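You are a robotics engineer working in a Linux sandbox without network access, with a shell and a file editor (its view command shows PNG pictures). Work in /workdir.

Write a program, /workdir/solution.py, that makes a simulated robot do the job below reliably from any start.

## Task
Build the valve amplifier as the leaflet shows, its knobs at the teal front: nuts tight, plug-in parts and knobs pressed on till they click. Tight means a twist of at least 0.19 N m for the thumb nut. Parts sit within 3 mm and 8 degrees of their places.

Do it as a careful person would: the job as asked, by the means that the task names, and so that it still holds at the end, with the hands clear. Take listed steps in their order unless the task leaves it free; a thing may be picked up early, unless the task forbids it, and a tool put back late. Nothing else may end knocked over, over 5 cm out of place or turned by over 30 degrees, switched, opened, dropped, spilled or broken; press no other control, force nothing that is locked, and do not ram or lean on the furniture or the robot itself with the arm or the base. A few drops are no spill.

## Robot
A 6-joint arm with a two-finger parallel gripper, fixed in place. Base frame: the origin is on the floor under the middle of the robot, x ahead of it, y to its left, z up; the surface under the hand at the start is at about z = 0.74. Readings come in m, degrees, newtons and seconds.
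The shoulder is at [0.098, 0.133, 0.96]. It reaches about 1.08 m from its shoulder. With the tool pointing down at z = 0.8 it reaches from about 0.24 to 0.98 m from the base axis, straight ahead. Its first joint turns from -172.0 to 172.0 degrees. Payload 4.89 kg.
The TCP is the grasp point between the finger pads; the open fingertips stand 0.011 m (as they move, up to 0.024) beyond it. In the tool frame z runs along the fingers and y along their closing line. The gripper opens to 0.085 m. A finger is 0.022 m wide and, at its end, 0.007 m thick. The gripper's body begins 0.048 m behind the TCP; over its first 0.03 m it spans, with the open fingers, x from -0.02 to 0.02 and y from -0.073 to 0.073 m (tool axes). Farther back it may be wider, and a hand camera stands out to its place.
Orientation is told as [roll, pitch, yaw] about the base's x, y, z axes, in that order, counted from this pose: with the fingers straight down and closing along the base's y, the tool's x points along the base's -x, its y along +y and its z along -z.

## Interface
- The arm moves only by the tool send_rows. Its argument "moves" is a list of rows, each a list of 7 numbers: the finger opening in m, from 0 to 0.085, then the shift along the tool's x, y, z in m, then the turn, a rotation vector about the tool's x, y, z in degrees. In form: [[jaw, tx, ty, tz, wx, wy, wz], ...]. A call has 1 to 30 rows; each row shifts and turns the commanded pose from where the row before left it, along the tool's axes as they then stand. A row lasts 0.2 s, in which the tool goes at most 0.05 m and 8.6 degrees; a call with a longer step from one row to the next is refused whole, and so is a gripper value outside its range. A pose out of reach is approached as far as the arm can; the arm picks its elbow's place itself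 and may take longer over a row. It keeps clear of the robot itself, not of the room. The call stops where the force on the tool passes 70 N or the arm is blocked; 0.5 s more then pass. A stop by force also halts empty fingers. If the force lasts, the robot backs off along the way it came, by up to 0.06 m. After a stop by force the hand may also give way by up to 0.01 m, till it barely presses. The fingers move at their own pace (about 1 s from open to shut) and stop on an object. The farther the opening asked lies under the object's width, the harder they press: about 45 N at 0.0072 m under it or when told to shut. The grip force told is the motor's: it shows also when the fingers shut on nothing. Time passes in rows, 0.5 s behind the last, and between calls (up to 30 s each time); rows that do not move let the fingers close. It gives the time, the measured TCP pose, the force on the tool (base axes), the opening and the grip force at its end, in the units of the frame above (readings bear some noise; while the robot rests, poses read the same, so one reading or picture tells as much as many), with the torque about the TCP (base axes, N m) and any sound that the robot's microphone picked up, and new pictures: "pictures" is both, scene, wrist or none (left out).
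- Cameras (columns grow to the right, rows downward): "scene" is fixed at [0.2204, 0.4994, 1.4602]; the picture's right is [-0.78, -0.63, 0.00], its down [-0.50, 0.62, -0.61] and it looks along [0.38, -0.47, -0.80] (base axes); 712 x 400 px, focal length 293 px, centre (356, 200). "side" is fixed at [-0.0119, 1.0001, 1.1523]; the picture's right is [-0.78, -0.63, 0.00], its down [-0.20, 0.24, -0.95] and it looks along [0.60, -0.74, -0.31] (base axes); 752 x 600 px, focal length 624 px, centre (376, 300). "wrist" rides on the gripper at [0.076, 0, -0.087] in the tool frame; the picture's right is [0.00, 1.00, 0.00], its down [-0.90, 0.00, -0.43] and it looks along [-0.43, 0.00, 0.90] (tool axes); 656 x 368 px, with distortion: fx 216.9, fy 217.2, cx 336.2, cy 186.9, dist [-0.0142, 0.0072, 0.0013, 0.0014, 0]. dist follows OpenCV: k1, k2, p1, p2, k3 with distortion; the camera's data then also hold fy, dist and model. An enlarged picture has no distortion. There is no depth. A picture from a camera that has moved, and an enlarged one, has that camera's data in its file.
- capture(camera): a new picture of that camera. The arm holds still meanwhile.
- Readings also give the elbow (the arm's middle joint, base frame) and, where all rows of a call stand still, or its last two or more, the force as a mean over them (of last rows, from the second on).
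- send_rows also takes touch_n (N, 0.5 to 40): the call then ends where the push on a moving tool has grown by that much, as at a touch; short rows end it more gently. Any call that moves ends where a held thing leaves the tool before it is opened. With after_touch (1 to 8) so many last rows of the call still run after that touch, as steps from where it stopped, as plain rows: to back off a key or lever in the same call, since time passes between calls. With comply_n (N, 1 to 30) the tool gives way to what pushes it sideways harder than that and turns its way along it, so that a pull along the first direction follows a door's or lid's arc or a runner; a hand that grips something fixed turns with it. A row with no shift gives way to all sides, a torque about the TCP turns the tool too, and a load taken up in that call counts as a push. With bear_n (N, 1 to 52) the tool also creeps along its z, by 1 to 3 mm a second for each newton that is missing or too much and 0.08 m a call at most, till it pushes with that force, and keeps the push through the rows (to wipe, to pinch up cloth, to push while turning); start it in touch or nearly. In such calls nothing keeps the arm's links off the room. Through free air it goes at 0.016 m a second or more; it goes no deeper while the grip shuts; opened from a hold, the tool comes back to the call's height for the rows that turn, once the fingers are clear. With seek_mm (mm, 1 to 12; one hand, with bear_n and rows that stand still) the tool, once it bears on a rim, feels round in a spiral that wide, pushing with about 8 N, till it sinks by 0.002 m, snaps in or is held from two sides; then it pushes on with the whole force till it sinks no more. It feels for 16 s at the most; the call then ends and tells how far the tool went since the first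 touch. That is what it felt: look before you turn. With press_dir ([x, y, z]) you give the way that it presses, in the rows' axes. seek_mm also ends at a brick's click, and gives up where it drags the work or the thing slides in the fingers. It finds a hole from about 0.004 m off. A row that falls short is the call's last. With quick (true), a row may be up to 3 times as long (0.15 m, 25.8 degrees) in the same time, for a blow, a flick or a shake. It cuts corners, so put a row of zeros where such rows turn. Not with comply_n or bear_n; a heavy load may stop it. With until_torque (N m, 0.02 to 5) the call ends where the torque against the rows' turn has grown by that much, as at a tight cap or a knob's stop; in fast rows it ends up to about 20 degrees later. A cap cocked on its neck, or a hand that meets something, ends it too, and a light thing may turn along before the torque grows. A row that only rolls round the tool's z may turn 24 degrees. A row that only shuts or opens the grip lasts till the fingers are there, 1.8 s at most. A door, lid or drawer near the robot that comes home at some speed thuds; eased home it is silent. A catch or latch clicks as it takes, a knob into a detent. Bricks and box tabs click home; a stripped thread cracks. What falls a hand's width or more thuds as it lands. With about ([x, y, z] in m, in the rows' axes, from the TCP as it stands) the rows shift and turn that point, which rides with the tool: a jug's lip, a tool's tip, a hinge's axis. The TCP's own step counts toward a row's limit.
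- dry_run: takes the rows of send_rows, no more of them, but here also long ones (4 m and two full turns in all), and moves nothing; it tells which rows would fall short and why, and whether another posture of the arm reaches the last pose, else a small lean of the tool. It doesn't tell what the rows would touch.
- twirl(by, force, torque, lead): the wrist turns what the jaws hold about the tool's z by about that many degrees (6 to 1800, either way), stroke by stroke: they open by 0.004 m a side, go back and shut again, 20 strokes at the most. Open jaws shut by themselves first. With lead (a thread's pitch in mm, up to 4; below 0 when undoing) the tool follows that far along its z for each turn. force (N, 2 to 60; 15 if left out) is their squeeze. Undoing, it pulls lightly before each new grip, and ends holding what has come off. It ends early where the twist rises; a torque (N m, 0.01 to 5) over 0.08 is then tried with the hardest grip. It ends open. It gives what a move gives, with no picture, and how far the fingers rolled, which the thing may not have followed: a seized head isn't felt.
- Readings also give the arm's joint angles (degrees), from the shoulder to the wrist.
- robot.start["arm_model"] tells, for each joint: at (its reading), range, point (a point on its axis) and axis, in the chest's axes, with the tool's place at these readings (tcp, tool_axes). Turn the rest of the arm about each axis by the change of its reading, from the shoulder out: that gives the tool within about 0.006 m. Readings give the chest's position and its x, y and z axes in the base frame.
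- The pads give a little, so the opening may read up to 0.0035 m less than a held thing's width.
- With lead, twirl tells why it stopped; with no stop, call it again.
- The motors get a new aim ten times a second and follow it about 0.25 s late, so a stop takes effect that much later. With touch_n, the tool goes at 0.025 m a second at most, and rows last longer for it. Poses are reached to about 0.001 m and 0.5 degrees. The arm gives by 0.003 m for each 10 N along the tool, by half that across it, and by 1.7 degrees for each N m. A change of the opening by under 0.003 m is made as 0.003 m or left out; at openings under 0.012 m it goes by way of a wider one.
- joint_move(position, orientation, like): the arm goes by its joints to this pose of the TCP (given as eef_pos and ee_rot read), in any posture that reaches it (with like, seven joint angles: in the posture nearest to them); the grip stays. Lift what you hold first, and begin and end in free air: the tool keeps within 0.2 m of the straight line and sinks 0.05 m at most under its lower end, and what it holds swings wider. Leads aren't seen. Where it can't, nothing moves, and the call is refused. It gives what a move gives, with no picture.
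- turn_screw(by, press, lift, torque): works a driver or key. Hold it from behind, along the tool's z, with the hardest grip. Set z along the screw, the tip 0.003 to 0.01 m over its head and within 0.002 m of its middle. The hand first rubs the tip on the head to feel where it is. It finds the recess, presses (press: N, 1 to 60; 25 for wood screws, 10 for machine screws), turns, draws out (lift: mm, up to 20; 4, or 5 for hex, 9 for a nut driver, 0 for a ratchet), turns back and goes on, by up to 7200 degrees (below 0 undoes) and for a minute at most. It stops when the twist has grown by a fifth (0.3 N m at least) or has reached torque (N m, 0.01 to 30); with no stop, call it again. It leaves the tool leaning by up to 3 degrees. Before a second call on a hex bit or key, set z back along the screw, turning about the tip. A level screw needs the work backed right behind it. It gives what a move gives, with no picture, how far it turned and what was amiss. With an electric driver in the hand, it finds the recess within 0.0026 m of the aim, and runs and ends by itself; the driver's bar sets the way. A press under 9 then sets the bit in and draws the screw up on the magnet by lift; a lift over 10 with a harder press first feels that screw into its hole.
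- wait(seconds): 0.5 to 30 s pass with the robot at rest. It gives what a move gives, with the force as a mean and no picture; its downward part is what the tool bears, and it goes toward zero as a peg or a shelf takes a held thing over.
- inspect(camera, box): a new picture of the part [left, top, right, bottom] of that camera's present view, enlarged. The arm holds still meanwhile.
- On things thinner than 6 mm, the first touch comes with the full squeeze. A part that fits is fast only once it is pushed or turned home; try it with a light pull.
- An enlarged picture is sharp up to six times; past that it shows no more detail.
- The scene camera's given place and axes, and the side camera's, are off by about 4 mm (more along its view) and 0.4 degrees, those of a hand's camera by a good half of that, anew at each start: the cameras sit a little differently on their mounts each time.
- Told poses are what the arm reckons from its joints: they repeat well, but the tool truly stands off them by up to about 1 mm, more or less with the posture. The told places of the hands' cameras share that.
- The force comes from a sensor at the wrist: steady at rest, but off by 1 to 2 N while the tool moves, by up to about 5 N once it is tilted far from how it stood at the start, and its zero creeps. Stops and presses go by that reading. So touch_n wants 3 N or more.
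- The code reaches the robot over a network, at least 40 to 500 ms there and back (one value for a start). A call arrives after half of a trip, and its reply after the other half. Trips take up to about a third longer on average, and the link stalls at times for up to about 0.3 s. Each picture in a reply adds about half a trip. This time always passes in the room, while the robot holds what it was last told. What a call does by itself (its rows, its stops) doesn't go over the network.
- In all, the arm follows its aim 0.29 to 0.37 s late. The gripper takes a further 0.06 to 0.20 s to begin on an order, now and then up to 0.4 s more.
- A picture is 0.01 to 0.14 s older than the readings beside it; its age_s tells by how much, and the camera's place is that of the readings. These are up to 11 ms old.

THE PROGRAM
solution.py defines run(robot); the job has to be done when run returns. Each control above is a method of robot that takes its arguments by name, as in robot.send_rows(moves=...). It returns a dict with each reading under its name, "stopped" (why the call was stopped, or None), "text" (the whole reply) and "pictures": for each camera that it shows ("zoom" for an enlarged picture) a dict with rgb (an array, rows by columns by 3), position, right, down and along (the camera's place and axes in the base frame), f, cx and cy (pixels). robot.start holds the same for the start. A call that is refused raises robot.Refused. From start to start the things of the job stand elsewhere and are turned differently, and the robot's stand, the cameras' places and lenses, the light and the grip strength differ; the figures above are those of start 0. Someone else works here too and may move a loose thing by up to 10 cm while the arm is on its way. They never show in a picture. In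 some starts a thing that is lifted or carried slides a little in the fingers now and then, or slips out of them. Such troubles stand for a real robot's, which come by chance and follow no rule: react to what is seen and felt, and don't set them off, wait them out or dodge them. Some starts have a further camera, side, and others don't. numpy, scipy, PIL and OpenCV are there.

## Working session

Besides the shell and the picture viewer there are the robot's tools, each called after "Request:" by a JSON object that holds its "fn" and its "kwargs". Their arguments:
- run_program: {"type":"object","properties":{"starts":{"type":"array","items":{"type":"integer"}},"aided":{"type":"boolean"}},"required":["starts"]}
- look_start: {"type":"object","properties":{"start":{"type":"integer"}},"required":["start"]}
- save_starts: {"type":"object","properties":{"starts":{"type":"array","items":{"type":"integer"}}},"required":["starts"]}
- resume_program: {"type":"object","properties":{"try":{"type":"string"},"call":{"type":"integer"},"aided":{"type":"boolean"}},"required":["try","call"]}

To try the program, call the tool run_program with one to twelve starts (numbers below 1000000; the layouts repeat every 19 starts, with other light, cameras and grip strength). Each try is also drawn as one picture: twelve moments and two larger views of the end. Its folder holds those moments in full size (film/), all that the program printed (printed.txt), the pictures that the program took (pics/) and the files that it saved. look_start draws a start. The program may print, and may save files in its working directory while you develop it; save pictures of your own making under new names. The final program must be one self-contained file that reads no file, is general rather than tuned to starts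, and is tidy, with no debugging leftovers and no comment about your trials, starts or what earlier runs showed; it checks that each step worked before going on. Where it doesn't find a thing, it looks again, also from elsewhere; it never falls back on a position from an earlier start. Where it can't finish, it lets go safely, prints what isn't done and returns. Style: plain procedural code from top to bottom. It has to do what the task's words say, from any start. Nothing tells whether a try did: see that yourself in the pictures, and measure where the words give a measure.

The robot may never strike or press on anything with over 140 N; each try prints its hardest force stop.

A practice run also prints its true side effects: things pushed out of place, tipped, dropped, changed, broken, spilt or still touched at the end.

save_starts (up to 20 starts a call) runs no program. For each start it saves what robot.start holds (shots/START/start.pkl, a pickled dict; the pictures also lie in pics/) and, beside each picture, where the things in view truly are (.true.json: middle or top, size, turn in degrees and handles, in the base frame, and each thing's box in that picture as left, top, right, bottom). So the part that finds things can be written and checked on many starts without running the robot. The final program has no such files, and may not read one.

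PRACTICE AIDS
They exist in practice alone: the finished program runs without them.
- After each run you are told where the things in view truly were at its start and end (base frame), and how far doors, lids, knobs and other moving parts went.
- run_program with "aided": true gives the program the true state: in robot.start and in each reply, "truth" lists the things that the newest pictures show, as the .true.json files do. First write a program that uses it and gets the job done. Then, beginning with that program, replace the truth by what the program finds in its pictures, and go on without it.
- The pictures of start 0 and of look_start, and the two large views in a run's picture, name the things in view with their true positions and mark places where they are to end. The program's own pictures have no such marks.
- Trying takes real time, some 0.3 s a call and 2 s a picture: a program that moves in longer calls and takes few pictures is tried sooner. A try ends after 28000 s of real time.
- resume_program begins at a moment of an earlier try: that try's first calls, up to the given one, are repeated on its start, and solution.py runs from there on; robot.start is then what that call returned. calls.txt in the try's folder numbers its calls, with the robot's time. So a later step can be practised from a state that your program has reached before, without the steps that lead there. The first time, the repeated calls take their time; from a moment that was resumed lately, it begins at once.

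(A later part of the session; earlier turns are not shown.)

```bash
cd /workdir
cat > dev/p1_motion.py <<'EOF'
import cv2
import numpy as np
from scipy import ndimage
from scipy.spatial.transform import Rotation

MM = 0.001
UP = np.array([0.0, 0.0, 1.0])
DOWN = np.diag([-1.0, 1.0, -1.0, 1.0])
OPEN = 0.085

S = {}


# ---------------------------------------------------------------- poses

def pose(position=(0, 0, 0), turn=(0, 0, 0)):
    """A 4x4 pose from a position and a rotation vector in degrees."""
    T = np.eye(4)
    T[:3, :3] = cv2.Rodrigues(np.radians(np.array(turn, float)))[0]
    T[:3, 3] = position
    return T


def turn_of(T):
    return Rotation.from_matrix(T[:3, :3]).as_rotvec(degrees=True)


def inv(T):
    return np.linalg.inv(T)


def apply(T, points):
    return np.asarray(points, float) @ T[:3, :3].T + T[:3, 3]


def at(T, position):
    T = T.copy()
    T[:3, 3] = position
    return T


def raised(T, height):
    return at(T, T[:3, 3] + height * UP)


def yawed(position, yaw):
    return pose(position, (0, 0, yaw))


def heading(vector):
    return np.degrees(np.arctan2(vector[1], vector[0]))


def wrap(angle):
    return (angle + 180) % 360 - 180


def unit(vector):
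    return vector / np.linalg.norm(vector, axis=-1, keepdims=True)


def hand_pose(position, yaw, lean=0.0):
    """Fingers down, the camera looking towards yaw; a lean swings the fingertips that way."""
    return yawed(position, yaw) @ pose(turn=(0, -lean, 0)) @ DOWN


# ---------------------------------------------------------------- the arm

def learn_arm(start):
    model = start['arm_model']
    point = np.array(model['point']) + start['chest position']
    side = np.array(model['axis'][1])
    flat = lambda v: np.linalg.norm(v - (v @ side) * side)
    S['shoulder'] = point[0]
    S['upper'], S['fore'] = flat(point[3] - point[1]), flat(point[4] - point[3])
    S['wrist'] = abs((point[6] - point[5]) @ model['axis'][5])
    S['offset'] = (point[6] - point[0]) @ side
    S['tool_length'] = np.linalg.norm(np.array(model['tcp']) - model['point'][6])
    S['limits'] = np.array(model['range'])[[0, 1, 3, 4, 5, 6]]
    tool = np.eye(4)
    tool[:3, :3] = Rotation.from_matrix(np.array(start['chest axes']).T @ np.array(model['tool_axes']).T).as_matrix()
    tool[:3, 3] = start['eef_pos']
    S['mount'] = inv(tool) @ told_camera(start['pictures']['wrist'])
    S['aim'] = tool


def solve_arm(T):
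    """Joint angles for a tool pose and the points that the forearm and wrist pass through, or None."""
    z = T[:3, 2]
    centre = T[:3, 3] - S['tool_length'] * z - S['shoulder']
    radius = np.hypot(*centre[:2])
    if radius < S['offset'] + 0.1:
        return None
    q1 = np.arctan2(centre[1], centre[0]) - np.arcsin(S['offset'] / radius)
    out, side = np.array([np.cos(q1), np.sin(q1), 0]), np.array([-np.sin(q1), np.cos(q1), 0])
    link = unit(np.cross(z, side))
    wrist = centre - S['wrist'] * link
    a, b, u, v = S['upper'], S['fore'], wrist @ out, wrist[2]
    bend = (u * u + v * v - a * a - b * b) / (2 * a * b)
    if not -0.85 < bend < 0.975:
        return None
    q3 = np.arccos(bend)
    q2 = np.arctan2(u, v) - np.arctan2(b * np.sin(q3), a + b * bend)
    q = np.degrees([q1, q2, q3, q2 + q3 + np.arctan2(link[2], link @ out), np.arccos(-side @ z),
                    np.arctan2(link @ T[:3, 1], -link @ T[:3, 0])])
    if np.any(q < S['limits'][:, 0] + 4) or np.any(q > S['limits'][:, 1] - 4) or abs(q[4] - 90) > 62:
        return None
    elbow, end = a * (np.sin(q2) * out + np.cos(q2) * UP), u * out + v * UP
    chain = [end + k * (elbow - end) for k in (0.45, 0.3, 0.15, 0)] + [(end + wrist) / 2, wrist, centre, centre + 0.07 * z]
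    return q, np.array(chain) + S['shoulder']


def note(reply):
    """Keep the newest readings."""
    if 'eef_pos' in reply:
        S['reply'] = reply
        S['tool'] = np.eye(4)
        S['tool'][:3, :3] = Rotation.from_euler('xyz', reply['ee_rot'], degrees=True).as_matrix() @ DOWN[:3, :3]
        S['tool'][:3, 3] = reply['eef_pos']
    return reply


def send(poses, jaw=None, **options):
    """Drive through the poses, one row for each."""
    S['jaw'] = S['jaw'] if jaw is None else float(np.clip(jaw, 0, OPEN))
    for first in range(0, len(poses), 30):
        rows = []
        for T in poses[first:first + 30]:
            step = inv(S['aim']) @ T
            rows.append([S['jaw'], *np.round(step[:3, 3], 6).tolist(), *np.round(turn_of(step), 4).tolist()])
            S['aim'] = T
        reply = note(S['robot'].send_rows(moves=rows, **options))
        if reply['stopped']:
            S['aim'] = S['tool']
            break
    return reply


def between(A, B, step=0.04, turn=7.5):
    """Poses on the straight way from A to B."""
    rotation = turn_of(inv(A) @ B)
    shift = B[:3, 3] - A[:3, 3]
    n = int(max(1, np.ceil(np.linalg.norm(shift) / step), np.ceil(np.linalg.norm(rotation) / turn)))
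    return [at(A @ pose(turn=rotation * k / n), A[:3, 3] + shift * k / n) for k in range(1, n + 1)]


def sweep(A, B, step=0.045):
    """Poses on an arc about the robot from A to B, turning the way that the wrist allows, or None."""
    ends = solve_arm(A), solve_arm(B)
    if ends[1] is None:
        return None
    a, b = A[:3, 3] - S['shoulder'], B[:3, 3] - S['shoulder']
    swing = wrap(heading(b) - heading(a))
    change = B[:3, :3] @ A[:3, :3].T
    spin = np.degrees(np.arctan2(change[1, 0] - change[0, 1], change[0, 0] + change[1, 1]))
    if ends[0] is not None:
        spin += 360 * np.round(((ends[1][0] - ends[0][0]) @ [1, 0, 0, 0, 0, -1] - spin) / 360)
    rest = turn_of(inv(A) @ yawed((0, 0, 0), -spin) @ B)
    ra, rb = np.hypot(*a[:2]), np.hypot(*b[:2])
    length = np.linalg.norm([max(ra, rb) * np.radians(swing), rb - ra, b[2] - a[2]])
    n = int(max(1, np.ceil(length / step), np.ceil((abs(spin) + np.linalg.norm(rest)) / 8.3)))
    poses = []
    for t in np.arange(1, n + 1) / n:
        angle, radius = np.radians(heading(a) + t * swing), ra + t * (rb - ra)
        place = S['shoulder'] + [radius * np.cos(angle), radius * np.sin(angle), a[2] + t * (b[2] - a[2])]
        poses.append(at(yawed((0, 0, 0), t * spin) @ A @ pose(turn=t * rest), place))
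    return poses


# ---------------------------------------------------------------- cameras

def told_camera(picture):
    T = np.eye(4)
    T[:3, :3] = Rotation.from_matrix(np.array([picture['right'], picture['down'], picture['along']]).T).as_matrix()
    T[:3, 3] = picture['position']
    return T
EOF
cat > /tmp/t.py <<'EOF'
exec(open('/workdir/dev/p1_motion.py').read())
import pickle
np.set_printoptions(precision=4,suppress=True)
for i in (0,1,2,3,10,6):
    s=pickle.load(open(f'/workdir/shots/{i}/start.pkl','rb'))
    learn_arm(s);note(s)
    print([round(S[k],4) for k in ('upper','fore','wrist','offset','tool_length')],S['mount'][:3,3],turn_of(S['mount']),solve_arm(S['tool'])[0].round(1),s['joint angles'])
note({'eef_pos':[0.68,0.4994,1.0001],'ee_rot':[-0.4,-34.7,-0.1]});print(solve_arm(S['tool'])[0],[35.0,34.1,80.3,143.7,109.4,30.1])
print(hand_pose((0,0,0),0,34.7)[:3,:3],S['tool'][:3,:3])
EOF
python3 /tmp/t.py
```

```text
[np.float64(0.425), np.float64(0.3921), np.float64(0.1), np.float64(0.1341), np.float64(0.1421)] [ 0.0757  0.0002 -0.0876] [-19.9488 -19.9408  88.352 ] [-16.1   2.5 125.3 127.8  90.  -16.2] [-16.2, -5.2, 0.0, 115.9, 110.7, 90.0, -16.2]
[np.float64(0.425), np.float64(0.392), np.float64(0.1), np.float64(0.134), np.float64(0.1421)] [ 0.0757  0.0003 -0.0877] [-20.0125 -19.9107  88.3669] [-85.7  -2.9 128.1 125.2  90.  -85.7] [-85.7, -10.1, 0.0, 117.9, 107.8, 90.0, -85.7]
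[np.float64(0.425), np.float64(0.392), np.float64(0.1), np.float64(0.134), np.float64(0.1421)] [ 0.0759 -0.0001 -0.0874] [-20.1065 -20.049   88.4081] [ 39.3  -4.2 130.6 126.3  90.   39.2] [39.3, -11.8, 0.0, 120.5, 108.6, 90.0, 39.3]
[np.float64(0.425), np.float64(0.392), np.float64(0.1), np.float64(0.134), np.float64(0.1421)] [ 0.0757  0.0002 -0.0873] [-20.0383 -20.0481  88.3432] [-86.1  -0.3 131.  130.6  90.  -86.1] [-86.1, -9.1, 0.0, 121.6, 112.4, 90.0, -86.1]
[np.float64(0.425), np.float64(0.392), np.float64(0.1), np.float64(0.134), np.float64(0.1421)] [ 0.0754  0.     -0.087 ] [-19.9695 -20.0605  88.3287] [-91.8  21.   95.1 116.1  90.  -91.7] [-91.7, 16.6, 0.0, 85.7, 102.3, 90.0, -91.7]
[np.float64(0.425), np.float64(0.392), np.float64(0.0999), np.float64(0.1339), np.float64(0.142)] [ 0.0756 -0.0001 -0.0876] [-19.9447 -19.9185  88.3206] [  0.    5.1 114.2 119.2  90.   -0.1] [0.0, -0.2, 0.0, 103.9, 103.7, 90.0, 0.0]
[ 32.3772  44.4844  75.6112 150.1913  71.8464  27.6835] [35.0, 34.1, 80.3, 143.7, 109.4, 30.1]
[[-0.8221  0.      0.5693]
 [ 0.      1.      0.    ]
 [-0.5693  0.     -0.8221]] [[-0.8221  0.0057  0.5693]
 [ 0.0014  1.     -0.008 ]
 [-0.5693 -0.0057 -0.8221]]
```

```bash
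cd /workdir; sed -i "s|S\['tool_length'\] = .*|S['tool_length'] = (np.array(model['tcp']) - model['point'][5]) @ model['axis'][6]|; s|np.arccos(-side @ z)|np.arccos(side @ z)|" dev/p1_motion.py; python3 /tmp/t.py | cut -c150- | head -3;  python3 /tmp/t.py | sed -n 7p
cat > dev/devlib.py <<'EOF'
import pickle, time, os
exec(open('/workdir/dev/p1_motion.py').read())
def begin(robot):
    S['robot']=robot; learn_arm(robot.start); note(robot.start); S['jaw']=OPEN
def proj0(c,P):
    P=np.atleast_2d(P)-c['position']; z=P@c['along']
    return np.c_[c['cx']+c['f']*(P@c['right'])/z,c['cy']+c['f']*(P@c['down'])/z],z
def zoom0(P,hw):
    C=S['tool']@S['mount']; c=dict(S['robot'].start['pictures']['wrist'],position=C[:3,3],right=C[:3,0],down=C[:3,1],along=C[:3,2])
    (uv,),(d,)=proj0(c,P); w=max(55,hw*c['f']/d); h=w*368/656
    return S['robot'].inspect(camera='wrist',box=[int(max(0,uv[0]-w)),int(max(0,uv[1]-h)),int(min(656,uv[0]+w)),int(min(368,uv[1]+h))])['pictures']['zoom']
EOF
cat > solution.py <<'EOF'
exec(open('/workdir/dev/devlib.py').read())
def run(robot):
    begin(robot)
    data={'truth':robot.start['truth'],'M':[]}
    for name in ('amplifier chassis','amplifier board','top plate'):
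        t=[t for t in robot.start['truth'] if t['name']==name][0]
        P=np.array(t['centre']);P[2]=0.76
        az=heading(P-S['shoulder'])-12
        data[name]=[]
        for k,(dy,lean,back,h) in enumerate([(-160,-12,.05,.17),(-110,-12,.05,.17),(-90,0,.02,.13),(-45,0,.02,.13),(0,0,.02,.13),(0,-20,.06,.17),(0,25,-.03,.13),(45,0,.02,.13),(90,0,.02,.13),(90,20,-.03,.12),(120,-12,.05,.17),(160,-12,.05,.17)]):
            yaw=az+dy
            T=hand_pose(P+[back*np.cos(np.radians(yaw)),back*np.sin(np.radians(yaw)),h],yaw,lean)
            if name!='amplifier chassis' and abs(dy)>100: T=raised(T,0.03)
            way=sweep(S['aim'],T)
            if way is None or any(solve_arm(w) is None for w in way): print('skip',name,k); continue
            r=send(way,pictures='wrist')
            if r['stopped']: print(name,k,r['stopped'])
            data['M'].append(inv(S['tool'])@told_camera(r['pictures']['wrist']))
            z=zoom0(P,0.17)
            data[name].append((z,r['pictures']['wrist'],S['tool']))
    pickle.dump(data,open('data.pkl','wb'))
EOF
```

```text
 ] [-16.1  -5.2 115.9 110.7  90.  -16.2] [-16.2, -5.2, 0.0, 115.9, 110.7, 90.0, -16.2]
 [-85.7 -10.1 117.9 107.8  90.  -85.7] [-85.7, -10.1, 0.0, 117.9, 107.8, 90.0, -85.7]
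[ 39.3 -11.8 120.4 108.5  90.   39.2] [39.3, -11.8, 0.0, 120.5, 108.6, 90.0, 39.3]
[ 35.0066  34.121   80.2499 143.6888 109.4568  30.096 ] [35.0, 34.1, 80.3, 143.7, 109.4, 30.1]
```

Request:
{"fn": "run_program", "kwargs": {"starts": [5,8], "aided": true}}

```text
start 5: the program ran to its end; ended at 93 s after 72 calls; force stops 0; side effects: none; picture: runs/010_start5/film.png
truly, at the start (base frame, m): amplifier chassis middle [0.454, 0.323, 0.776], turned -92.0 degrees; amplifier board middle [0.673, 0.509, 0.78], turned -94.0 degrees; top plate middle [0.735, 0.304, 0.764], turned -90.0 degrees; spacer sleeve middle [0.605, 0.342, 0.757], turned 89.0 degrees; spacer sleeve middle [0.539, -0.001, 0.757], turned -166.0 degrees; spacer sleeve middle [0.556, 0.275, 0.757], turned 136.0 degrees; spacer sleeve middle [0.632, 0.118, 0.757], turned -133.0 degrees; transformer middle [0.657, 0.653, 0.754], turned 112.0 degrees; speaker relay middle [0.446, 0.634, 0.75], turned -59.0 degrees; finned regulator middle [0.441, 0.57, 0.748], turned 38.0 degrees; can capacitor middle [0.606, 0.233, 0.751], turned 157.0 degrees; can capacitor middle [0.57, 0.423, 0.751], turned 36.0 degrees; radio valve middle [0.776, 0.127, 0.779], turned -124.0 degrees; radio valve middle [0.746, 0.082, 0.779], turned -124.0 degrees; control knob middle [0.557, 0.535, 0.748], turned -89.0 degrees; control knob middle [0.447, 0.471, 0.748], turned -123.0 degrees
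truly, at the end (base frame, m): amplifier chassis middle [0.454, 0.323, 0.776], turned -92.0 degrees; amplifier board middle [0.673, 0.509, 0.78], turned -94.0 degrees; top plate middle [0.735, 0.304, 0.764], turned -90.0 degrees; spacer sleeve middle [0.605, 0.342, 0.757], turned 89.0 degrees; spacer sleeve middle [0.539, -0.001, 0.757], turned -166.0 degrees; spacer sleeve middle [0.556, 0.275, 0.757], turned 136.0 degrees; spacer sleeve middle [0.632, 0.118, 0.757], turned -133.0 degrees; transformer middle [0.657, 0.653, 0.754], turned 112.0 degrees; speaker relay middle [0.446, 0.634, 0.75], turned -59.0 degrees; finned regulator middle [0.441, 0.57, 0.748], turned 38.0 degrees; can capacitor middle [0.606, 0.233, 0.751], turned 157.0 degrees; can capacitor middle [0.57, 0.423, 0.751], turned 36.0 degrees; radio valve middle [0.776, 0.127, 0.779], turned -124.0 degrees; radio valve middle [0.746, 0.082, 0.779], turned -124.0 degrees; control knob middle [0.557, 0.535, 0.748], turned -89.0 degrees; control knob middle [0.447, 0.471, 0.748], turned -123.0 degrees
skip amplifier board 5

start 8: the program ran to its end; ended at 88 s after 72 calls; force stops 0; side effects: none; picture: runs/010_start8/film.png
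truly, at the start (base frame, m): amplifier chassis middle [0.556, 0.29, 0.776], turned -90.0 degrees; amplifier board middle [0.722, 0.46, 0.78], turned -85.0 degrees; top plate middle [0.735, 0.254, 0.764], turned -90.0 degrees; spacer sleeve middle [0.649, 0.319, 0.757], turned 2.0 degrees; spacer sleeve middle [0.511, 0.167, 0.757], turned -176.0 degrees; spacer sleeve middle [0.451, 0.364, 0.757], turned -145.0 degrees; spacer sleeve middle [0.458, 0.193, 0.757], turned -23.0 degrees; transformer middle [0.58, 0.532, 0.754], turned -85.0 degrees; speaker relay middle [0.329, 0.439, 0.75], turned -174.0 degrees; finned regulator middle [0.496, 0.62, 0.748], turned -142.0 degrees; can capacitor middle [0.643, 0.616, 0.751], turned 54.0 degrees; can capacitor middle [0.427, 0.421, 0.751], turned -41.0 degrees; radio valve middle [0.692, 0.069, 0.779], turned -95.0 degrees; radio valve middle [0.687, 0.016, 0.779], turned -95.0 degrees; control knob middle [0.607, 0.427, 0.748], turned -88.0 degrees; control knob middle [0.552, 0.468, 0.748], turned -69.0 degrees
truly, at the end (base frame, m): amplifier chassis middle [0.556, 0.29, 0.776], turned -90.0 degrees; amplifier board middle [0.722, 0.46, 0.78], turned -85.0 degrees; top plate middle [0.735, 0.254, 0.764], turned -90.0 degrees; spacer sleeve middle [0.649, 0.319, 0.757], turned 2.0 degrees; spacer sleeve middle [0.511, 0.167, 0.757], turned -176.0 degrees; spacer sleeve middle [0.451, 0.364, 0.757], turned -145.0 degrees; spacer sleeve middle [0.458, 0.193, 0.757], turned -23.0 degrees; transformer middle [0.58, 0.532, 0.754], turned -85.0 degrees; speaker relay middle [0.329, 0.439, 0.75], turned -174.0 degrees; finned regulator middle [0.496, 0.62, 0.748], turned -142.0 degrees; can capacitor middle [0.643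, 0.616, 0.751], turned 54.0 degrees; can capacitor middle [0.427, 0.421, 0.751], turned -41.0 degrees; radio valve middle [0.692, 0.069, 0.779], turned -95.0 degrees; radio valve middle [0.687, 0.016, 0.779], turned -95.0 degrees; control knob middle [0.607, 0.427, 0.748], turned -88.0 degrees; control knob middle [0.552, 0.468, 0.748], turned -69.0 degrees
skip amplifier board 5
```

```bash
cd /workdir; cat > dev/ba.py <<'EOF'
exec(open('/workdir/dev/devlib.py').read())
from scipy.optimize import least_squares
np.set_printoptions(precision=3,suppress=True,linewidth=200)
def prj(p,X,P):
    q=apply(inv(told_camera(p)@X),P); return q[:,:2]/q[:,2:]*p['f']+[p['cx'],p['cy']]
def ortho(p,X,F,hw,hh,res,z=0):
    xs=np.arange(-hw,hw+1e-9,res);ys=-np.arange(-hh,hh+1e-9,res)
    g=np.stack(list(np.meshgrid(xs,ys))+[np.full((len(ys),len(xs)),z)],-1)
    uv=prj(p,X,apply(F,g.reshape(-1,3))).reshape(*g.shape[:2],2).astype(np.float32)
    return cv2.remap(p['rgb'],uv[...,0]+OFF,uv[...,1]+OFF,cv2.INTER_CUBIC),uv,g
OFF=0.0
def calib(d,name='amplifier board',z=0.756):
    t=[t for t in d['truth'] if t['name']==name][0]
    F=yawed([*t['centre'][:2],z],t['yaw']); X=np.eye(4)
    pics=[a[0] for a in d[name]]
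    for it in range(3):
        os_=[ortho(p,X,F,.1,.07,.0003) for p in pics]
        gs=[cv2.GaussianBlur(o[0][...,0].astype(np.float32),(0,0),1.0) for o in os_]
        ref=gs[4]
        pts=cv2.goodFeaturesToTrack(ref,250,0.02,8)[:,0].astype(int)
        obs=[];r=9;s=[22,8,5][it]
        for j,(u,v) in enumerate(pts):
            if min(u,v)<r+s or u>=ref.shape[1]-r-s or v>=ref.shape[0]-r-s: continue
            o=[]
            for i,g in enumerate(gs):
                m=cv2.matchTemplate(g[v-r-s:v+r+s+1,u-r-s:u+r+s+1],ref[v-r:v+r+1,u-r:u+r+1],cv2.TM_CCOEFF_NORMED)
                b,a=np.unravel_index(m.argmax(),m.shape)
                if m.max()>0.9 and 0<a<2*s and 0<b<2*s:
                    du=a-s+.5*(m[b,a-1]-m[b,a+1])/(m[b,a-1]-2*m[b,a]+m[b,a+1]);dv=b-s+.5*(m[b-1,a]-m[b+1,a])/(m[b-1,a]-2*m[b,a]+m[b+1,a])
                    o.append((i,prj(pics[i],X,apply(F,[os_[i][2][v,u]+[du*.0003,-dv*.0003,0]]))[0]))
            if len(o)>=7: obs.append((apply(F,os_[4][2][v,u]),o))
        P0=np.array([o[0] for o in obs]);J=np.array([j for j,o in enumerate(obs) for _ in o[1]]);I=np.array([a[0] for o in obs for a in o[1]]);UV=np.array([a[1] for o in obs for a in o[1]])
        def res(x):
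            Xx=pose(x[:3]*MM,x[3:6]);P=P0+x[6:].reshape(-1,3)*MM;out=np.zeros_like(UV)
            for i,p in enumerate(pics):
                k=I==i
                out[k]=prj(p,Xx,P[J[k]])-UV[k]
            return out.ravel()
        sol=least_squares(res,np.zeros(6+P0.size),loss='soft_l1',f_scale=0.3,max_nfev=25)
        X=pose(sol.x[:3]*MM,sol.x[3:6]);P=P0+sol.x[6:].reshape(-1,3)*MM
        rr=sol.fun.reshape(-1,2)
        print(len(obs),len(UV),sol.x[:6],'medres',np.median(np.abs(rr)),'z',np.median(P[:,2]).round(5))
        F[2,3]=np.median(P[:,2])
    print(np.array([np.median(rr[I==i],0) for i in range(len(pics))]).T)
    return X,F,P
if __name__=='__main__':
  for run in ('010_start5','010_start8'):
    d=pickle.load(open(f'/workdir/runs/{run}/data.pkl','rb'))
    M=np.array([[*(m[:3,3]*1000),*turn_of(m)] for m in d['M']]);print('mount',M.mean(0),M.std(0))
    X,F,P=calib(d)
    pickle.dump((X,F,P),open(f'/workdir/runs/{run}/X.pkl','wb'))
EOF
time python3 dev/ba.py
```

```text
mount [ 75.702   0.071 -87.275 -19.991 -19.972  88.333] [0.183 0.184 0.153 0.046 0.054 0.032]
134 1305 [ 0.39   0.924  1.892 -0.138  0.055 -0.378] medres 0.22404268338468114 z 0.75637
110 1052 [ 0.411  1.294  1.671 -0.083  0.034 -0.288] medres 0.1709597124278872 z 0.75644
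101 965 [ 0.372  1.293  1.835 -0.075  0.039 -0.271] medres 0.16261600294842538 z 0.75642
[[-0.278  0.287 -0.048 -0.019  0.107 -0.183  0.075 -0.01   0.081 -0.322  0.244]
 [ 0.051 -0.113  0.206 -0.043 -0.164 -0.021  0.275 -0.151  0.045 -0.098  0.121]]
mount [ 75.714   0.025 -87.367 -20.003 -19.986  88.323] [0.16  0.205 0.172 0.08  0.087 0.031]
103 924 [ 0.944 -0.4   -1.185  0.108  0.02   0.477] medres 0.1575582719935369 z 0.75672
90 810 [ 0.995 -0.305 -1.447  0.116  0.012  0.474] medres 0.1445568796561929 z 0.75675
83 762 [ 0.929 -0.223 -1.619  0.124  0.023  0.487] medres 0.14293586799425384 z 0.75678
[[-0.148  0.011 -0.119 -0.143  0.433  0.044  0.224 -0.173 -0.197  0.27  -0.053]
 [-0.046 -0.005 -0.028  0.15   0.304  0.    -0.062 -0.411 -0.056 -0.145  0.186]]
real	1m11.195s
user	1m26.361s
sys	0m0.805s
```

```bash
cd /workdir; cat > dev/orth.py <<'EOF'
exec(open('/workdir/dev/ba.py').read().split("if __name__")[0])
run='010_start8'
d=pickle.load(open(f'/workdir/runs/{run}/data.pkl','rb'));X,F,P=pickle.load(open(f'/workdir/runs/{run}/X.pkl','rb'))
def grid(im,hw,hh,res,step=10):
    im=im.copy()
    for k in range(-200,201,step):
        u=int(round((k*MM+hw)/res));v=int(round((hh-k*MM)/res))
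        if 0<=u<im.shape[1]: cv2.line(im,(u,0),(u,8),(255,255,0),1);cv2.putText(im,str(k),(u-10,22),0,0.35,(255,255,0),1)
        if 0<=v<im.shape[0]: cv2.line(im,(0,v),(8,v),(255,255,0),1);cv2.putText(im,str(k),(10,v+4),0,0.35,(255,255,0),1)
    return im
def med(name,F,z,hw=.1,hh=.07,res=.0002):
    st=[]
    for a in d[name]:
        o,uv,_=ortho(a[0],X,F,hw,hh,res,z);o=o.astype(np.float32)
        o[(uv[...,0]<0)|(uv[...,1]<0)|(uv[...,0]>a[0]['rgb'].shape[1]-1)|(uv[...,1]>a[0]['rgb'].shape[0]-1)]=np.nan
        st.append(o)
    return grid(np.clip(np.nan_to_num(np.nanmedian(st,0))*1.5,0,255).astype(np.uint8),hw,hh,res)
if __name__=='__main__':
    cv2.imwrite('/tmp/a.png',np.vstack([med('amplifier board',F,z) for z in (0,.005)])[...,::-1])
    print(F)
    Q=apply(inv(F),P)*1000;print(np.round(Q[np.abs(Q[:,2])>1],1))
EOF
python3 dev/orth.py 2>/dev/null | head -40
```

```text
[[ 0.087  0.996  0.     0.722]
 [-0.996  0.087  0.     0.46 ]
 [ 0.     0.     1.     0.757]
 [ 0.     0.     0.     1.   ]]
[[-18.4 -50.    1.5]
 [-19.6 -36.9   1.7]
 [-21.1 -43.    1.5]
 [ 15.3 -32.7   1.6]
 [-21.  -49.9   1.5]
 [ 20.4 -37.8   1.7]
 [ 73.8   5.4   4.8]
 [-15.7 -50.    1.5]
 [-19.5 -32.1   1.4]
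 [-15.6 -37.8   1.5]
 [ 90.8  56.7  -1.3]
 [-78.1 -23.1   3.6]]
```

View /tmp/a.png

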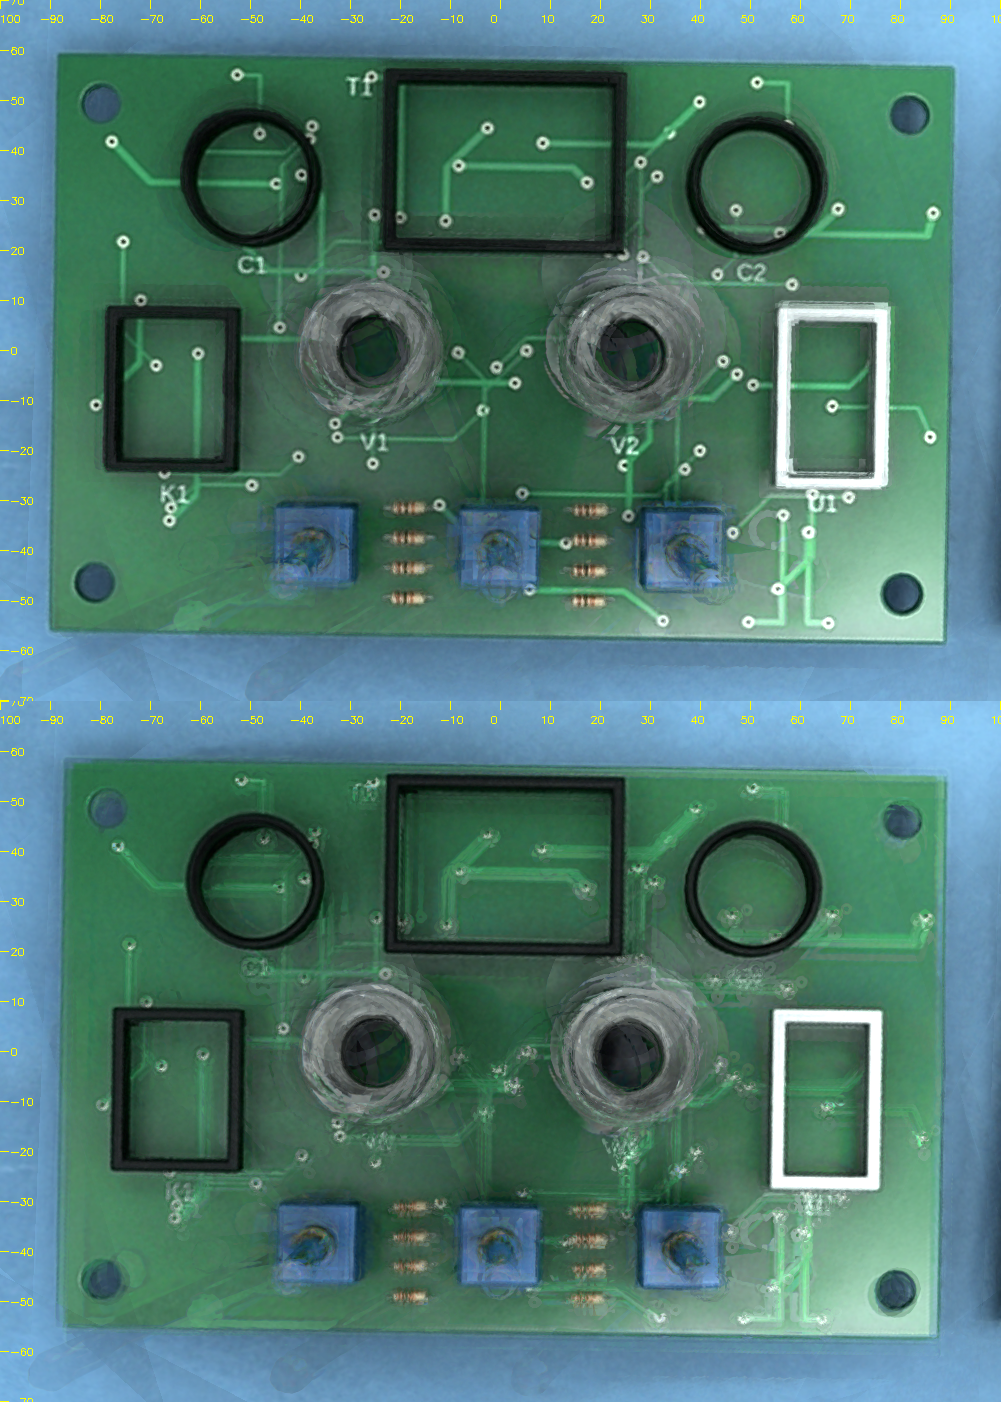

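```bash
cd /workdir; cat > dev/p2_shapes.py <<'EOF'


# ---------------------------------------------------------------- shapes
# A shape is an array of upright prisms: round or not, x, y, bottom, top, half width, half depth.
# A prism without height is an outline drawn on a face.

def box(x, y, bottom, top, width, depth):
    return [0, x * MM, y * MM, bottom * MM, top * MM, width * MM / 2, depth * MM / 2]


def rod(x, y, bottom, top, diameter):
    return [1] + box(x, y, bottom, top, diameter, diameter)[1:]


def edges(shape, spacing, eye=None):
    """Points on the edges of a shape and their directions; a rod's sides are its contours from the eye."""
    points, ways = [], []
    for is_round, x, y, bottom, top, a, b in shape:
        if is_round:
            n = max(12, int(2 * np.pi * a / spacing))
            angle = np.arange(n) * 2 * np.pi / n
            rim, way = a * np.c_[np.cos(angle), np.sin(angle)], np.c_[-np.sin(angle), np.cos(angle)]
            if eye is None:
                posts = rim[::max(1, n // 8)]
            else:
                angle = np.arctan2(eye[1] - y, eye[0] - x) + np.arccos(min(1, a / np.hypot(eye[0] - x, eye[1] - y))) * np.array([-1, 1])
                posts = a * np.c_[np.cos(angle), np.sin(angle)]
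        else:
            posts = np.array([[-a, -b], [a, -b], [a, b], [-a, b]])
            sides = np.roll(posts, -1, 0) - posts
            counts = np.maximum(2, (np.abs(sides).max(1) / spacing).astype(int))
            rim = np.vstack([p + np.outer((np.arange(n) + 0.5) / n, s) for p, s, n in zip(posts, sides, counts)])
            way = np.repeat(unit(sides), counts, 0)
        for z in {bottom, top}:
            points.append(np.c_[rim + (x, y), np.full(len(rim), z)])
            ways.append(np.c_[way, np.zeros(len(rim))])
        levels = np.linspace(bottom, top, int((top - bottom) / spacing) + 2)
        levels = levels if eye is None else levels[1:-1]
        points.append(np.c_[np.tile(posts + (x, y), (len(levels), 1)), np.repeat(levels, len(posts))])
        ways.append(np.tile(UP, (len(levels) * len(posts), 1)))
    return np.vstack(points), np.vstack(ways)


def distance(shape, points):
    """How far each point is outside the shape."""
    is_round, x, y, bottom, top, a, b = shape.T[:, :, None]
    u, v = np.abs(points[:, 0] - x), np.abs(points[:, 1] - y)
    u, v = np.where(is_round, np.hypot(u, v), u) - a, np.where(is_round, -1, v - b)
    w = np.maximum(bottom - points[:, 2], points[:, 2] - top)
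    outside = np.sqrt(np.maximum(u, 0) ** 2 + np.maximum(v, 0) ** 2 + np.maximum(w, 0) ** 2)
    return (outside + np.minimum(np.maximum(np.maximum(u, v), w), 0)).min(0)


def hidden(shape, points, eye, margin=-0.2 * MM):
    """Which points the shape, grown by the margin, hides from the eye."""
    is_round, x, y, bottom, top, a, b = shape[shape[:, 4] - shape[:, 3] > -2 * margin].T[:, :, None]
    ray = eye - points + 1e-9
    u, v = points[:, 0] - x, points[:, 1] - y
    enter, leave = 0.0, 1.0
    for low, high, k in ((-a - u, a - u, 0), (-b - v, b - v, 1), (bottom - points[:, 2], top - points[:, 2], 2)):
        one, other = (low - margin) / ray[:, k], (high + margin) / ray[:, k]
        enter, leave = np.maximum(enter, np.minimum(one, other)), np.minimum(leave, np.maximum(one, other))
    t = np.clip(-(u * ray[:, 0] + v * ray[:, 1]) / (ray[:, 0] ** 2 + ray[:, 1] ** 2), enter, leave)
    through = np.hypot(u + t * ray[:, 0], v + t * ray[:, 1]) < a + margin
    return ((enter < leave) & (through | (is_round == 0))).any(0)


def fingertip(opening):
    """How far the fingertips stand beyond the grasp point."""
    return np.sqrt(0.0575 ** 2 - (opening / 2 - 0.0055) ** 2) - 0.033


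def hand_shape(opening):
    """The gripper in the tool frame, pads first."""
    tip, gap = fingertip(opening) / MM, opening / MM / 2
    fingers = [box(0, side * (gap + thick / 2), tip - start, tip - end, wide, thick)
               for wide, thick, start, end in ((22, 7, 38, 0), (15, 14, 38, 6), (22, 21, 38, 26), (28, 34, 58, 38))
               for side in (-1, 1)]
    return np.array(fingers + [box(0, 0, -60, -47, 36, 2 * min(gap + 46, 76)), box(0, 0, -95, -60, 40, 2 * min(gap + 56, 74)),
                               rod(0, 0, -175, -100, 84), box(-43, 0, -119, -81, 25, 35), box(81, 0, -115, -81, 35, 32),
                               box(50, 0, -126, -100, 30, 14)])
EOF
cat > dev/p3_fit.py <<'EOF'


# ---------------------------------------------------------------- fitting shapes to pictures

def camera_of(view):
    return view['told'] @ S['twist'] if view['on_hand'] else view['told']


def project(view, points):
    """Pixels and depths of points in the base frame."""
    local = apply(inv(camera_of(view)), points)
    depth = np.maximum(local[..., 2:], 1e-3)
    return local[..., :2] / depth * view['f'] + view['centre'], depth[..., 0]


def locate(view, pixels, height):
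    """The points at this height that the pixels show."""
    camera = camera_of(view)
    flat = (np.asarray(pixels, float) - view['centre']) / view['f']
    ray = np.concatenate([flat, np.ones_like(flat[..., :1])], -1) @ camera[:3, :3].T
    return camera[:3, 3] + ray * (height - camera[2, 3]) / np.minimum(ray[..., 2:], -1e-3)


def sample(image, pixels):
    pixels = np.asarray(pixels, np.float32)
    grid = pixels if pixels.ndim == 3 else pixels[None]
    return cv2.remap(image, grid, None, cv2.INTER_LINEAR, borderMode=cv2.BORDER_REPLICATE).reshape(pixels.shape[:-1] + image.shape[2:])


def in_sight(view, points, others=(), border=3):
    """Which points are inside the picture and hidden neither by the hand nor by the other things."""
    pixels, depth = project(view, points)
    seen = (depth > 0.02) & np.all((pixels > border) & (pixels < np.array(view['rgb'].shape[1::-1]) - 1 - border), 1)
    eye = camera_of(view)[:3, 3]
    for shape, T in [(hand_shape(view['opening'])[:10], view['tool']), *others]:
        seen[seen] = ~hidden(shape, apply(inv(T), points[seen]), apply(inv(T), eye), 0.6 * MM)
    return seen


def visible_edges(shape, T, view, others=(), pixels_apart=5):
    eye = apply(inv(T), camera_of(view)[:3, 3])
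    points, ways = edges(shape, pixels_apart * np.linalg.norm(eye) / view['f'], eye)
    keep = ~hidden(shape, points, eye) & in_sight(view, apply(T, points), others)
    return points[keep], ways[keep]


def find_edges(view, points, ways, reach):
    """For each edge point the nearest clear edge of the picture: its normal, offset and strength."""
    pixels = project(view, points)[0]
    along = unit(project(view, points + 1e-4 * ways)[0] - pixels + 1e-9)
    normal = along[:, ::-1] * (1, -1)
    steps = np.arange(-np.ceil(2 * reach) - 2, np.ceil(2 * reach) + 2.1, 0.5)
    line = pixels[:, None] + steps[:, None] * normal[:, None]
    profile = sum(sample(view['smooth'], line + k * along[:, None]) for k in (-2, 0, 2)) / 3
    slope = np.linalg.norm(profile[:, 2:] - profile[:, :-2], axis=2)
    before, here, after = slope[:, :-2], slope[:, 1:-1], slope[:, 2:]
    strength = np.where((here >= before) & (here > after), here ** 2 / (here ** 2 + (2.5 * view['grain']) ** 2), 0)
    offset = steps[2:-2] + 0.25 * (before - after) / np.minimum(before - 2 * here + after, -1e-6)
    best = (np.arange(len(points)), (strength * here ** 0.25 * np.exp(-0.5 * (steps[2:-2] / reach) ** 2)).argmax(1))
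    return normal, np.where(strength[best] > 0, offset[best], 99), strength[best]


def fit(shape, T, views, slack, reach=3 * MM, others=(), calibrate=False):
    """Move a shape till its edges lie on those of the pictures.

    slack tells how far it may go along (mm) and about (degrees) its own axes. With calibrate, the hand
    camera's place on its mount is corrected too. Gives the pose and the share of its edges that were found.
    """
    spread = np.r_[slack, (3, 3, 3, 0.5, 0.5, 0.5) if calibrate else np.zeros(6)] + 1e-4
    scale = np.tile(np.repeat([MM, np.pi / 180], 3), 2)
    moved, score = np.zeros(12), 0.0
    for shrink in (1, 1, 0.7, 0.5, 0.35, 0.25, 0.15, 0.1, 0, 0, 0):
        if shrink in (1, 0.25):
            seen = [visible_edges(shape, T, view, others) for view in views]
        lhs, rhs, found = np.diag(spread ** -2.0), -moved * spread ** -2.0, []
        for view, (points, ways) in zip(views, seen):
            if len(points) < 8:
                continue
            local_from_shape = inv(camera_of(view)) @ T
            local = apply(local_from_shape, points)
            width = max(1.0, shrink * reach * view['f'] / np.median(local[:, 2]))
            normal, offset, strength = find_edges(view, apply(T, points), ways @ T[:3, :3].T, width)
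            push = np.c_[normal, -(normal * local[:, :2]).sum(1) / local[:, 2]] * view['f'] / local[:, 2:]
            own = push @ local_from_shape[:3, :3]
            jacobian = np.c_[own, np.cross(points, own), -push, -np.cross(local, push)] * scale
            weight = strength * np.maximum(0, 1 - (offset / (2 * width)) ** 2) ** 2 / (4 * width ** 2)
            lhs += jacobian.T @ (jacobian * weight[:, None])
            rhs += jacobian.T @ (weight * offset)
            found.append(strength * (np.abs(offset) < 1.3))
        if not found:
            return T, 0.0
        step = np.linalg.solve(lhs, rhs)
        moved += step
        T = T @ pose(step[:3] * MM, step[3:6])
        if calibrate:
            S['twist'] = S['twist'] @ pose(step[6:9] * MM, step[9:])
        score = np.concatenate(found).mean()
    return T, score


def make_view(picture, on_hand):
    """A picture without distortion, with what fitting needs."""
    rgb = picture['rgb']
    if 'dist' in picture:
        lens = lambda fy: np.array([[picture['f'], 0, picture['cx']], [0, fy, picture['cy']], [0, 0, 1]])
        rgb = cv2.undistort(rgb, lens(picture['fy']), np.array(picture['dist']), None, lens(picture['f']))
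    smooth = cv2.GaussianBlur(np.sqrt(rgb.astype(np.float32) + 10), (0, 0), 0.8)
    told = told_camera(picture)
    return {'rgb': rgb, 'smooth': smooth, 'grain': np.median(np.linalg.norm(np.diff(smooth, axis=1), axis=2)) + 0.02,
            'f': picture['f'], 'centre': np.array([picture['cx'], picture['cy']]), 'told': told, 'on_hand': on_hand,
            'tool': told @ inv(S['mount']) if on_hand else S['tool'], 'opening': S['reply']['width']}
EOF
cat >> dev/devlib.py <<'EOF'
for _f in ('p2_shapes','p3_fit'): exec(open(f'/workdir/dev/{_f}.py').read())
np.set_printoptions(precision=3,suppress=True,linewidth=200)
def draw(view,items,k=2,others=(),gain=1.3):
    im=cv2.resize(np.clip(view['rgb'][...,::-1]*gain,0,255).astype(np.uint8),None,fx=k,fy=k,interpolation=cv2.INTER_CUBIC)
    for shape,T in items:
        p,w=visible_edges(shape,T,view,others)
        if len(p)==0: continue
        n,o,s=find_edges(view,apply(T,p),w@T[:3,:3].T,1.0)
        for (u,v),oo,ss in zip(project(view,apply(T,p))[0],o,s):
            cv2.circle(im,(int(((u+.5)*k-.5)*16),int(((v+.5)*k-.5)*16)),16,(0,255,255) if abs(oo)<1.3 and ss>.5 else (255,0,255),-1,cv2.LINE_AA,4)
    return im
def refine_prism(shape,i,T,views,free,reach=(4,3,2,1.5,1,1,1)):
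    """dev: fit the free columns of prism i"""
    shape=shape.copy()
    for r in reach:
        A=[];b=[];W=[]
        for v in views:
            eye=apply(inv(T),camera_of(v)[:3,3])
            p,w=edges(shape[i:i+1],0.001,eye)
            k=~hidden(shape,p,eye)&in_sight(v,apply(T,p));p,w=p[k],w[k]
            if len(p)<5: continue
            n,o,s=find_edges(v,apply(T,p),w@T[:3,:3].T,r)
            rd,x,y,z0,z1,a,bb=shape[i]
            t=(p[:,2]-z0)/(z1-z0) if z1>z0 else np.ones(len(p));Z=0*t
            D={'x':np.c_[Z+1,Z,Z],'y':np.c_[Z,Z+1,Z],'b':np.c_[Z,Z,1-t],'t':np.c_[Z,Z,t],'w':np.c_[(p[:,0]-x)/a/2,(p[:,1]-y)/a/2*rd,Z],'d':np.c_[Z,(p[:,1]-y)/bb/2,Z]}
            u0=project(v,apply(T,p))[0]
            A.append(np.array([((project(v,apply(T,p+D[f]*1e-4))[0]-u0)*n).sum(1)*10 for f in free]).T);b.append(o);W.append(s*np.maximum(0,1-(o/(2*r))**2)**2)
        A=np.vstack(A);b=np.concatenate(b);W=np.concatenate(W)
        d=np.linalg.solve(A.T@(A*W[:,None])+np.eye(len(free)),A.T@(W*b))*MM
        for f,dd in zip(free,d):
            if f=='x':shape[i,1]+=dd
            if f=='y':shape[i,2]+=dd
            if f=='t':
                if shape[i,3]==shape[i,4]: shape[i,3]+=dd
                shape[i,4]+=dd
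            if f=='b':shape[i,3]+=dd
            if f=='w':
                shape[i,5]+=dd/2
                if shape[i,0]:shape[i,6]+=dd/2
            if f=='d':shape[i,6]+=dd/2
    print(i,'rod' if shape[i,0] else 'box',np.round(shape[i,1:]*[1000,1000,1000,1000,2000,2000],2),'w',W.mean().round(2))
    return shape
EOF
cat > dev/m1.py <<'EOF'
exec(open('/workdir/dev/devlib.py').read())
import sys
run=sys.argv[1]
d=pickle.load(open(f'/workdir/runs/{run}/data.pkl','rb'));X,F,P=pickle.load(open(f'/workdir/runs/{run}/X.pkl','rb'))
s=pickle.load(open('/workdir/shots/8/start.pkl','rb'));learn_arm(s);note(s);S['twist']=X
V={k:[make_view(a[0],True) for a in d[k]] for k in ('amplifier board','amplifier chassis','top plate')}
B=[box(0,0,-2,0,180,116)]+[rod(x,y,0,0,8) for x in(-81,81) for y in(-48,48)]
B+=[rod(-50,34,0,5,27),rod(-50,34,5,5,23),rod(50,34,0,5,27),rod(50,34,5,5,23),box(0,37.5,0,5,47.6,35.6),box(0,37.5,5,5,43,31),box(-65,-8,0,5,26,32.6),box(-65,-8,5,5,21,28),box(65,-9,0,5,22,36),box(65,-9,5,5,17,31)]
B+=[box(x,-39,0,9,16,16) for x in(-36,0,36)]+[rod(x,-39,12,50,6) for x in(-36,0,36)]+[rod(x,0,0,20,26) for x in(-26,26)]
B=np.array(B)
t0=time.time()
T,sc=fit(B[:15],F,V['amplifier board'],[9,9,3,1,1,3]);print(sc,T[:3,3],turn_of(T),time.time()-t0)
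for i in range(len(B)):
    B=refine_prism(B,i,T,V['amplifier board'],'xytw'+('' if B[i,0] else 'd')+('b' if i==0 else ''))
cv2.imwrite('/tmp/a.png',np.vstack([draw(V['amplifier board'][k],[(B,T)]) for k in (1,4)]))
EOF
python3 dev/m1.py 010_start8
```

```text
0.9003712 [0.722 0.46  0.757] [  0.197  -0.262 -85.755] 0.4508852958679199
0 box [ -0.19   0.43  -0.53  -0.53 179.67 115.68] w 0.82
1 rod [-80.87 -47.57   0.38   0.38   7.97   7.97] w 0.91
2 rod [-80.83  48.38  -1.18  -1.18   6.58   6.58] w 0.83
3 rod [ 80.97 -47.8   -0.06  -0.06   8.13   8.13] w 0.92
4 rod [81.22 48.2  -0.66 -0.66  7.85  7.85] w 0.91
5 rod [-49.89  33.43   0.     5.52  27.01  27.01] w 0.89Traceback (most recent call last):
  File "/workdir/dev/m1.py", line 14, in <module>
    B=refine_prism(B,i,T,V['amplifier board'],'xytw'+('' if B[i,0] else 'd')+('b' if i==0 else ''))
  File "<string>", line 39, in refine_prism
    return _nx.concatenate(arrs, 0, dtype=dtype, casting=casting)
           ~~~~~~~~~~~~~~~^^^^^^^^^^^^^^^^^^^^^^^^^^^^^^^^^^^^^^^
ValueError: need at least one array to concatenate
```

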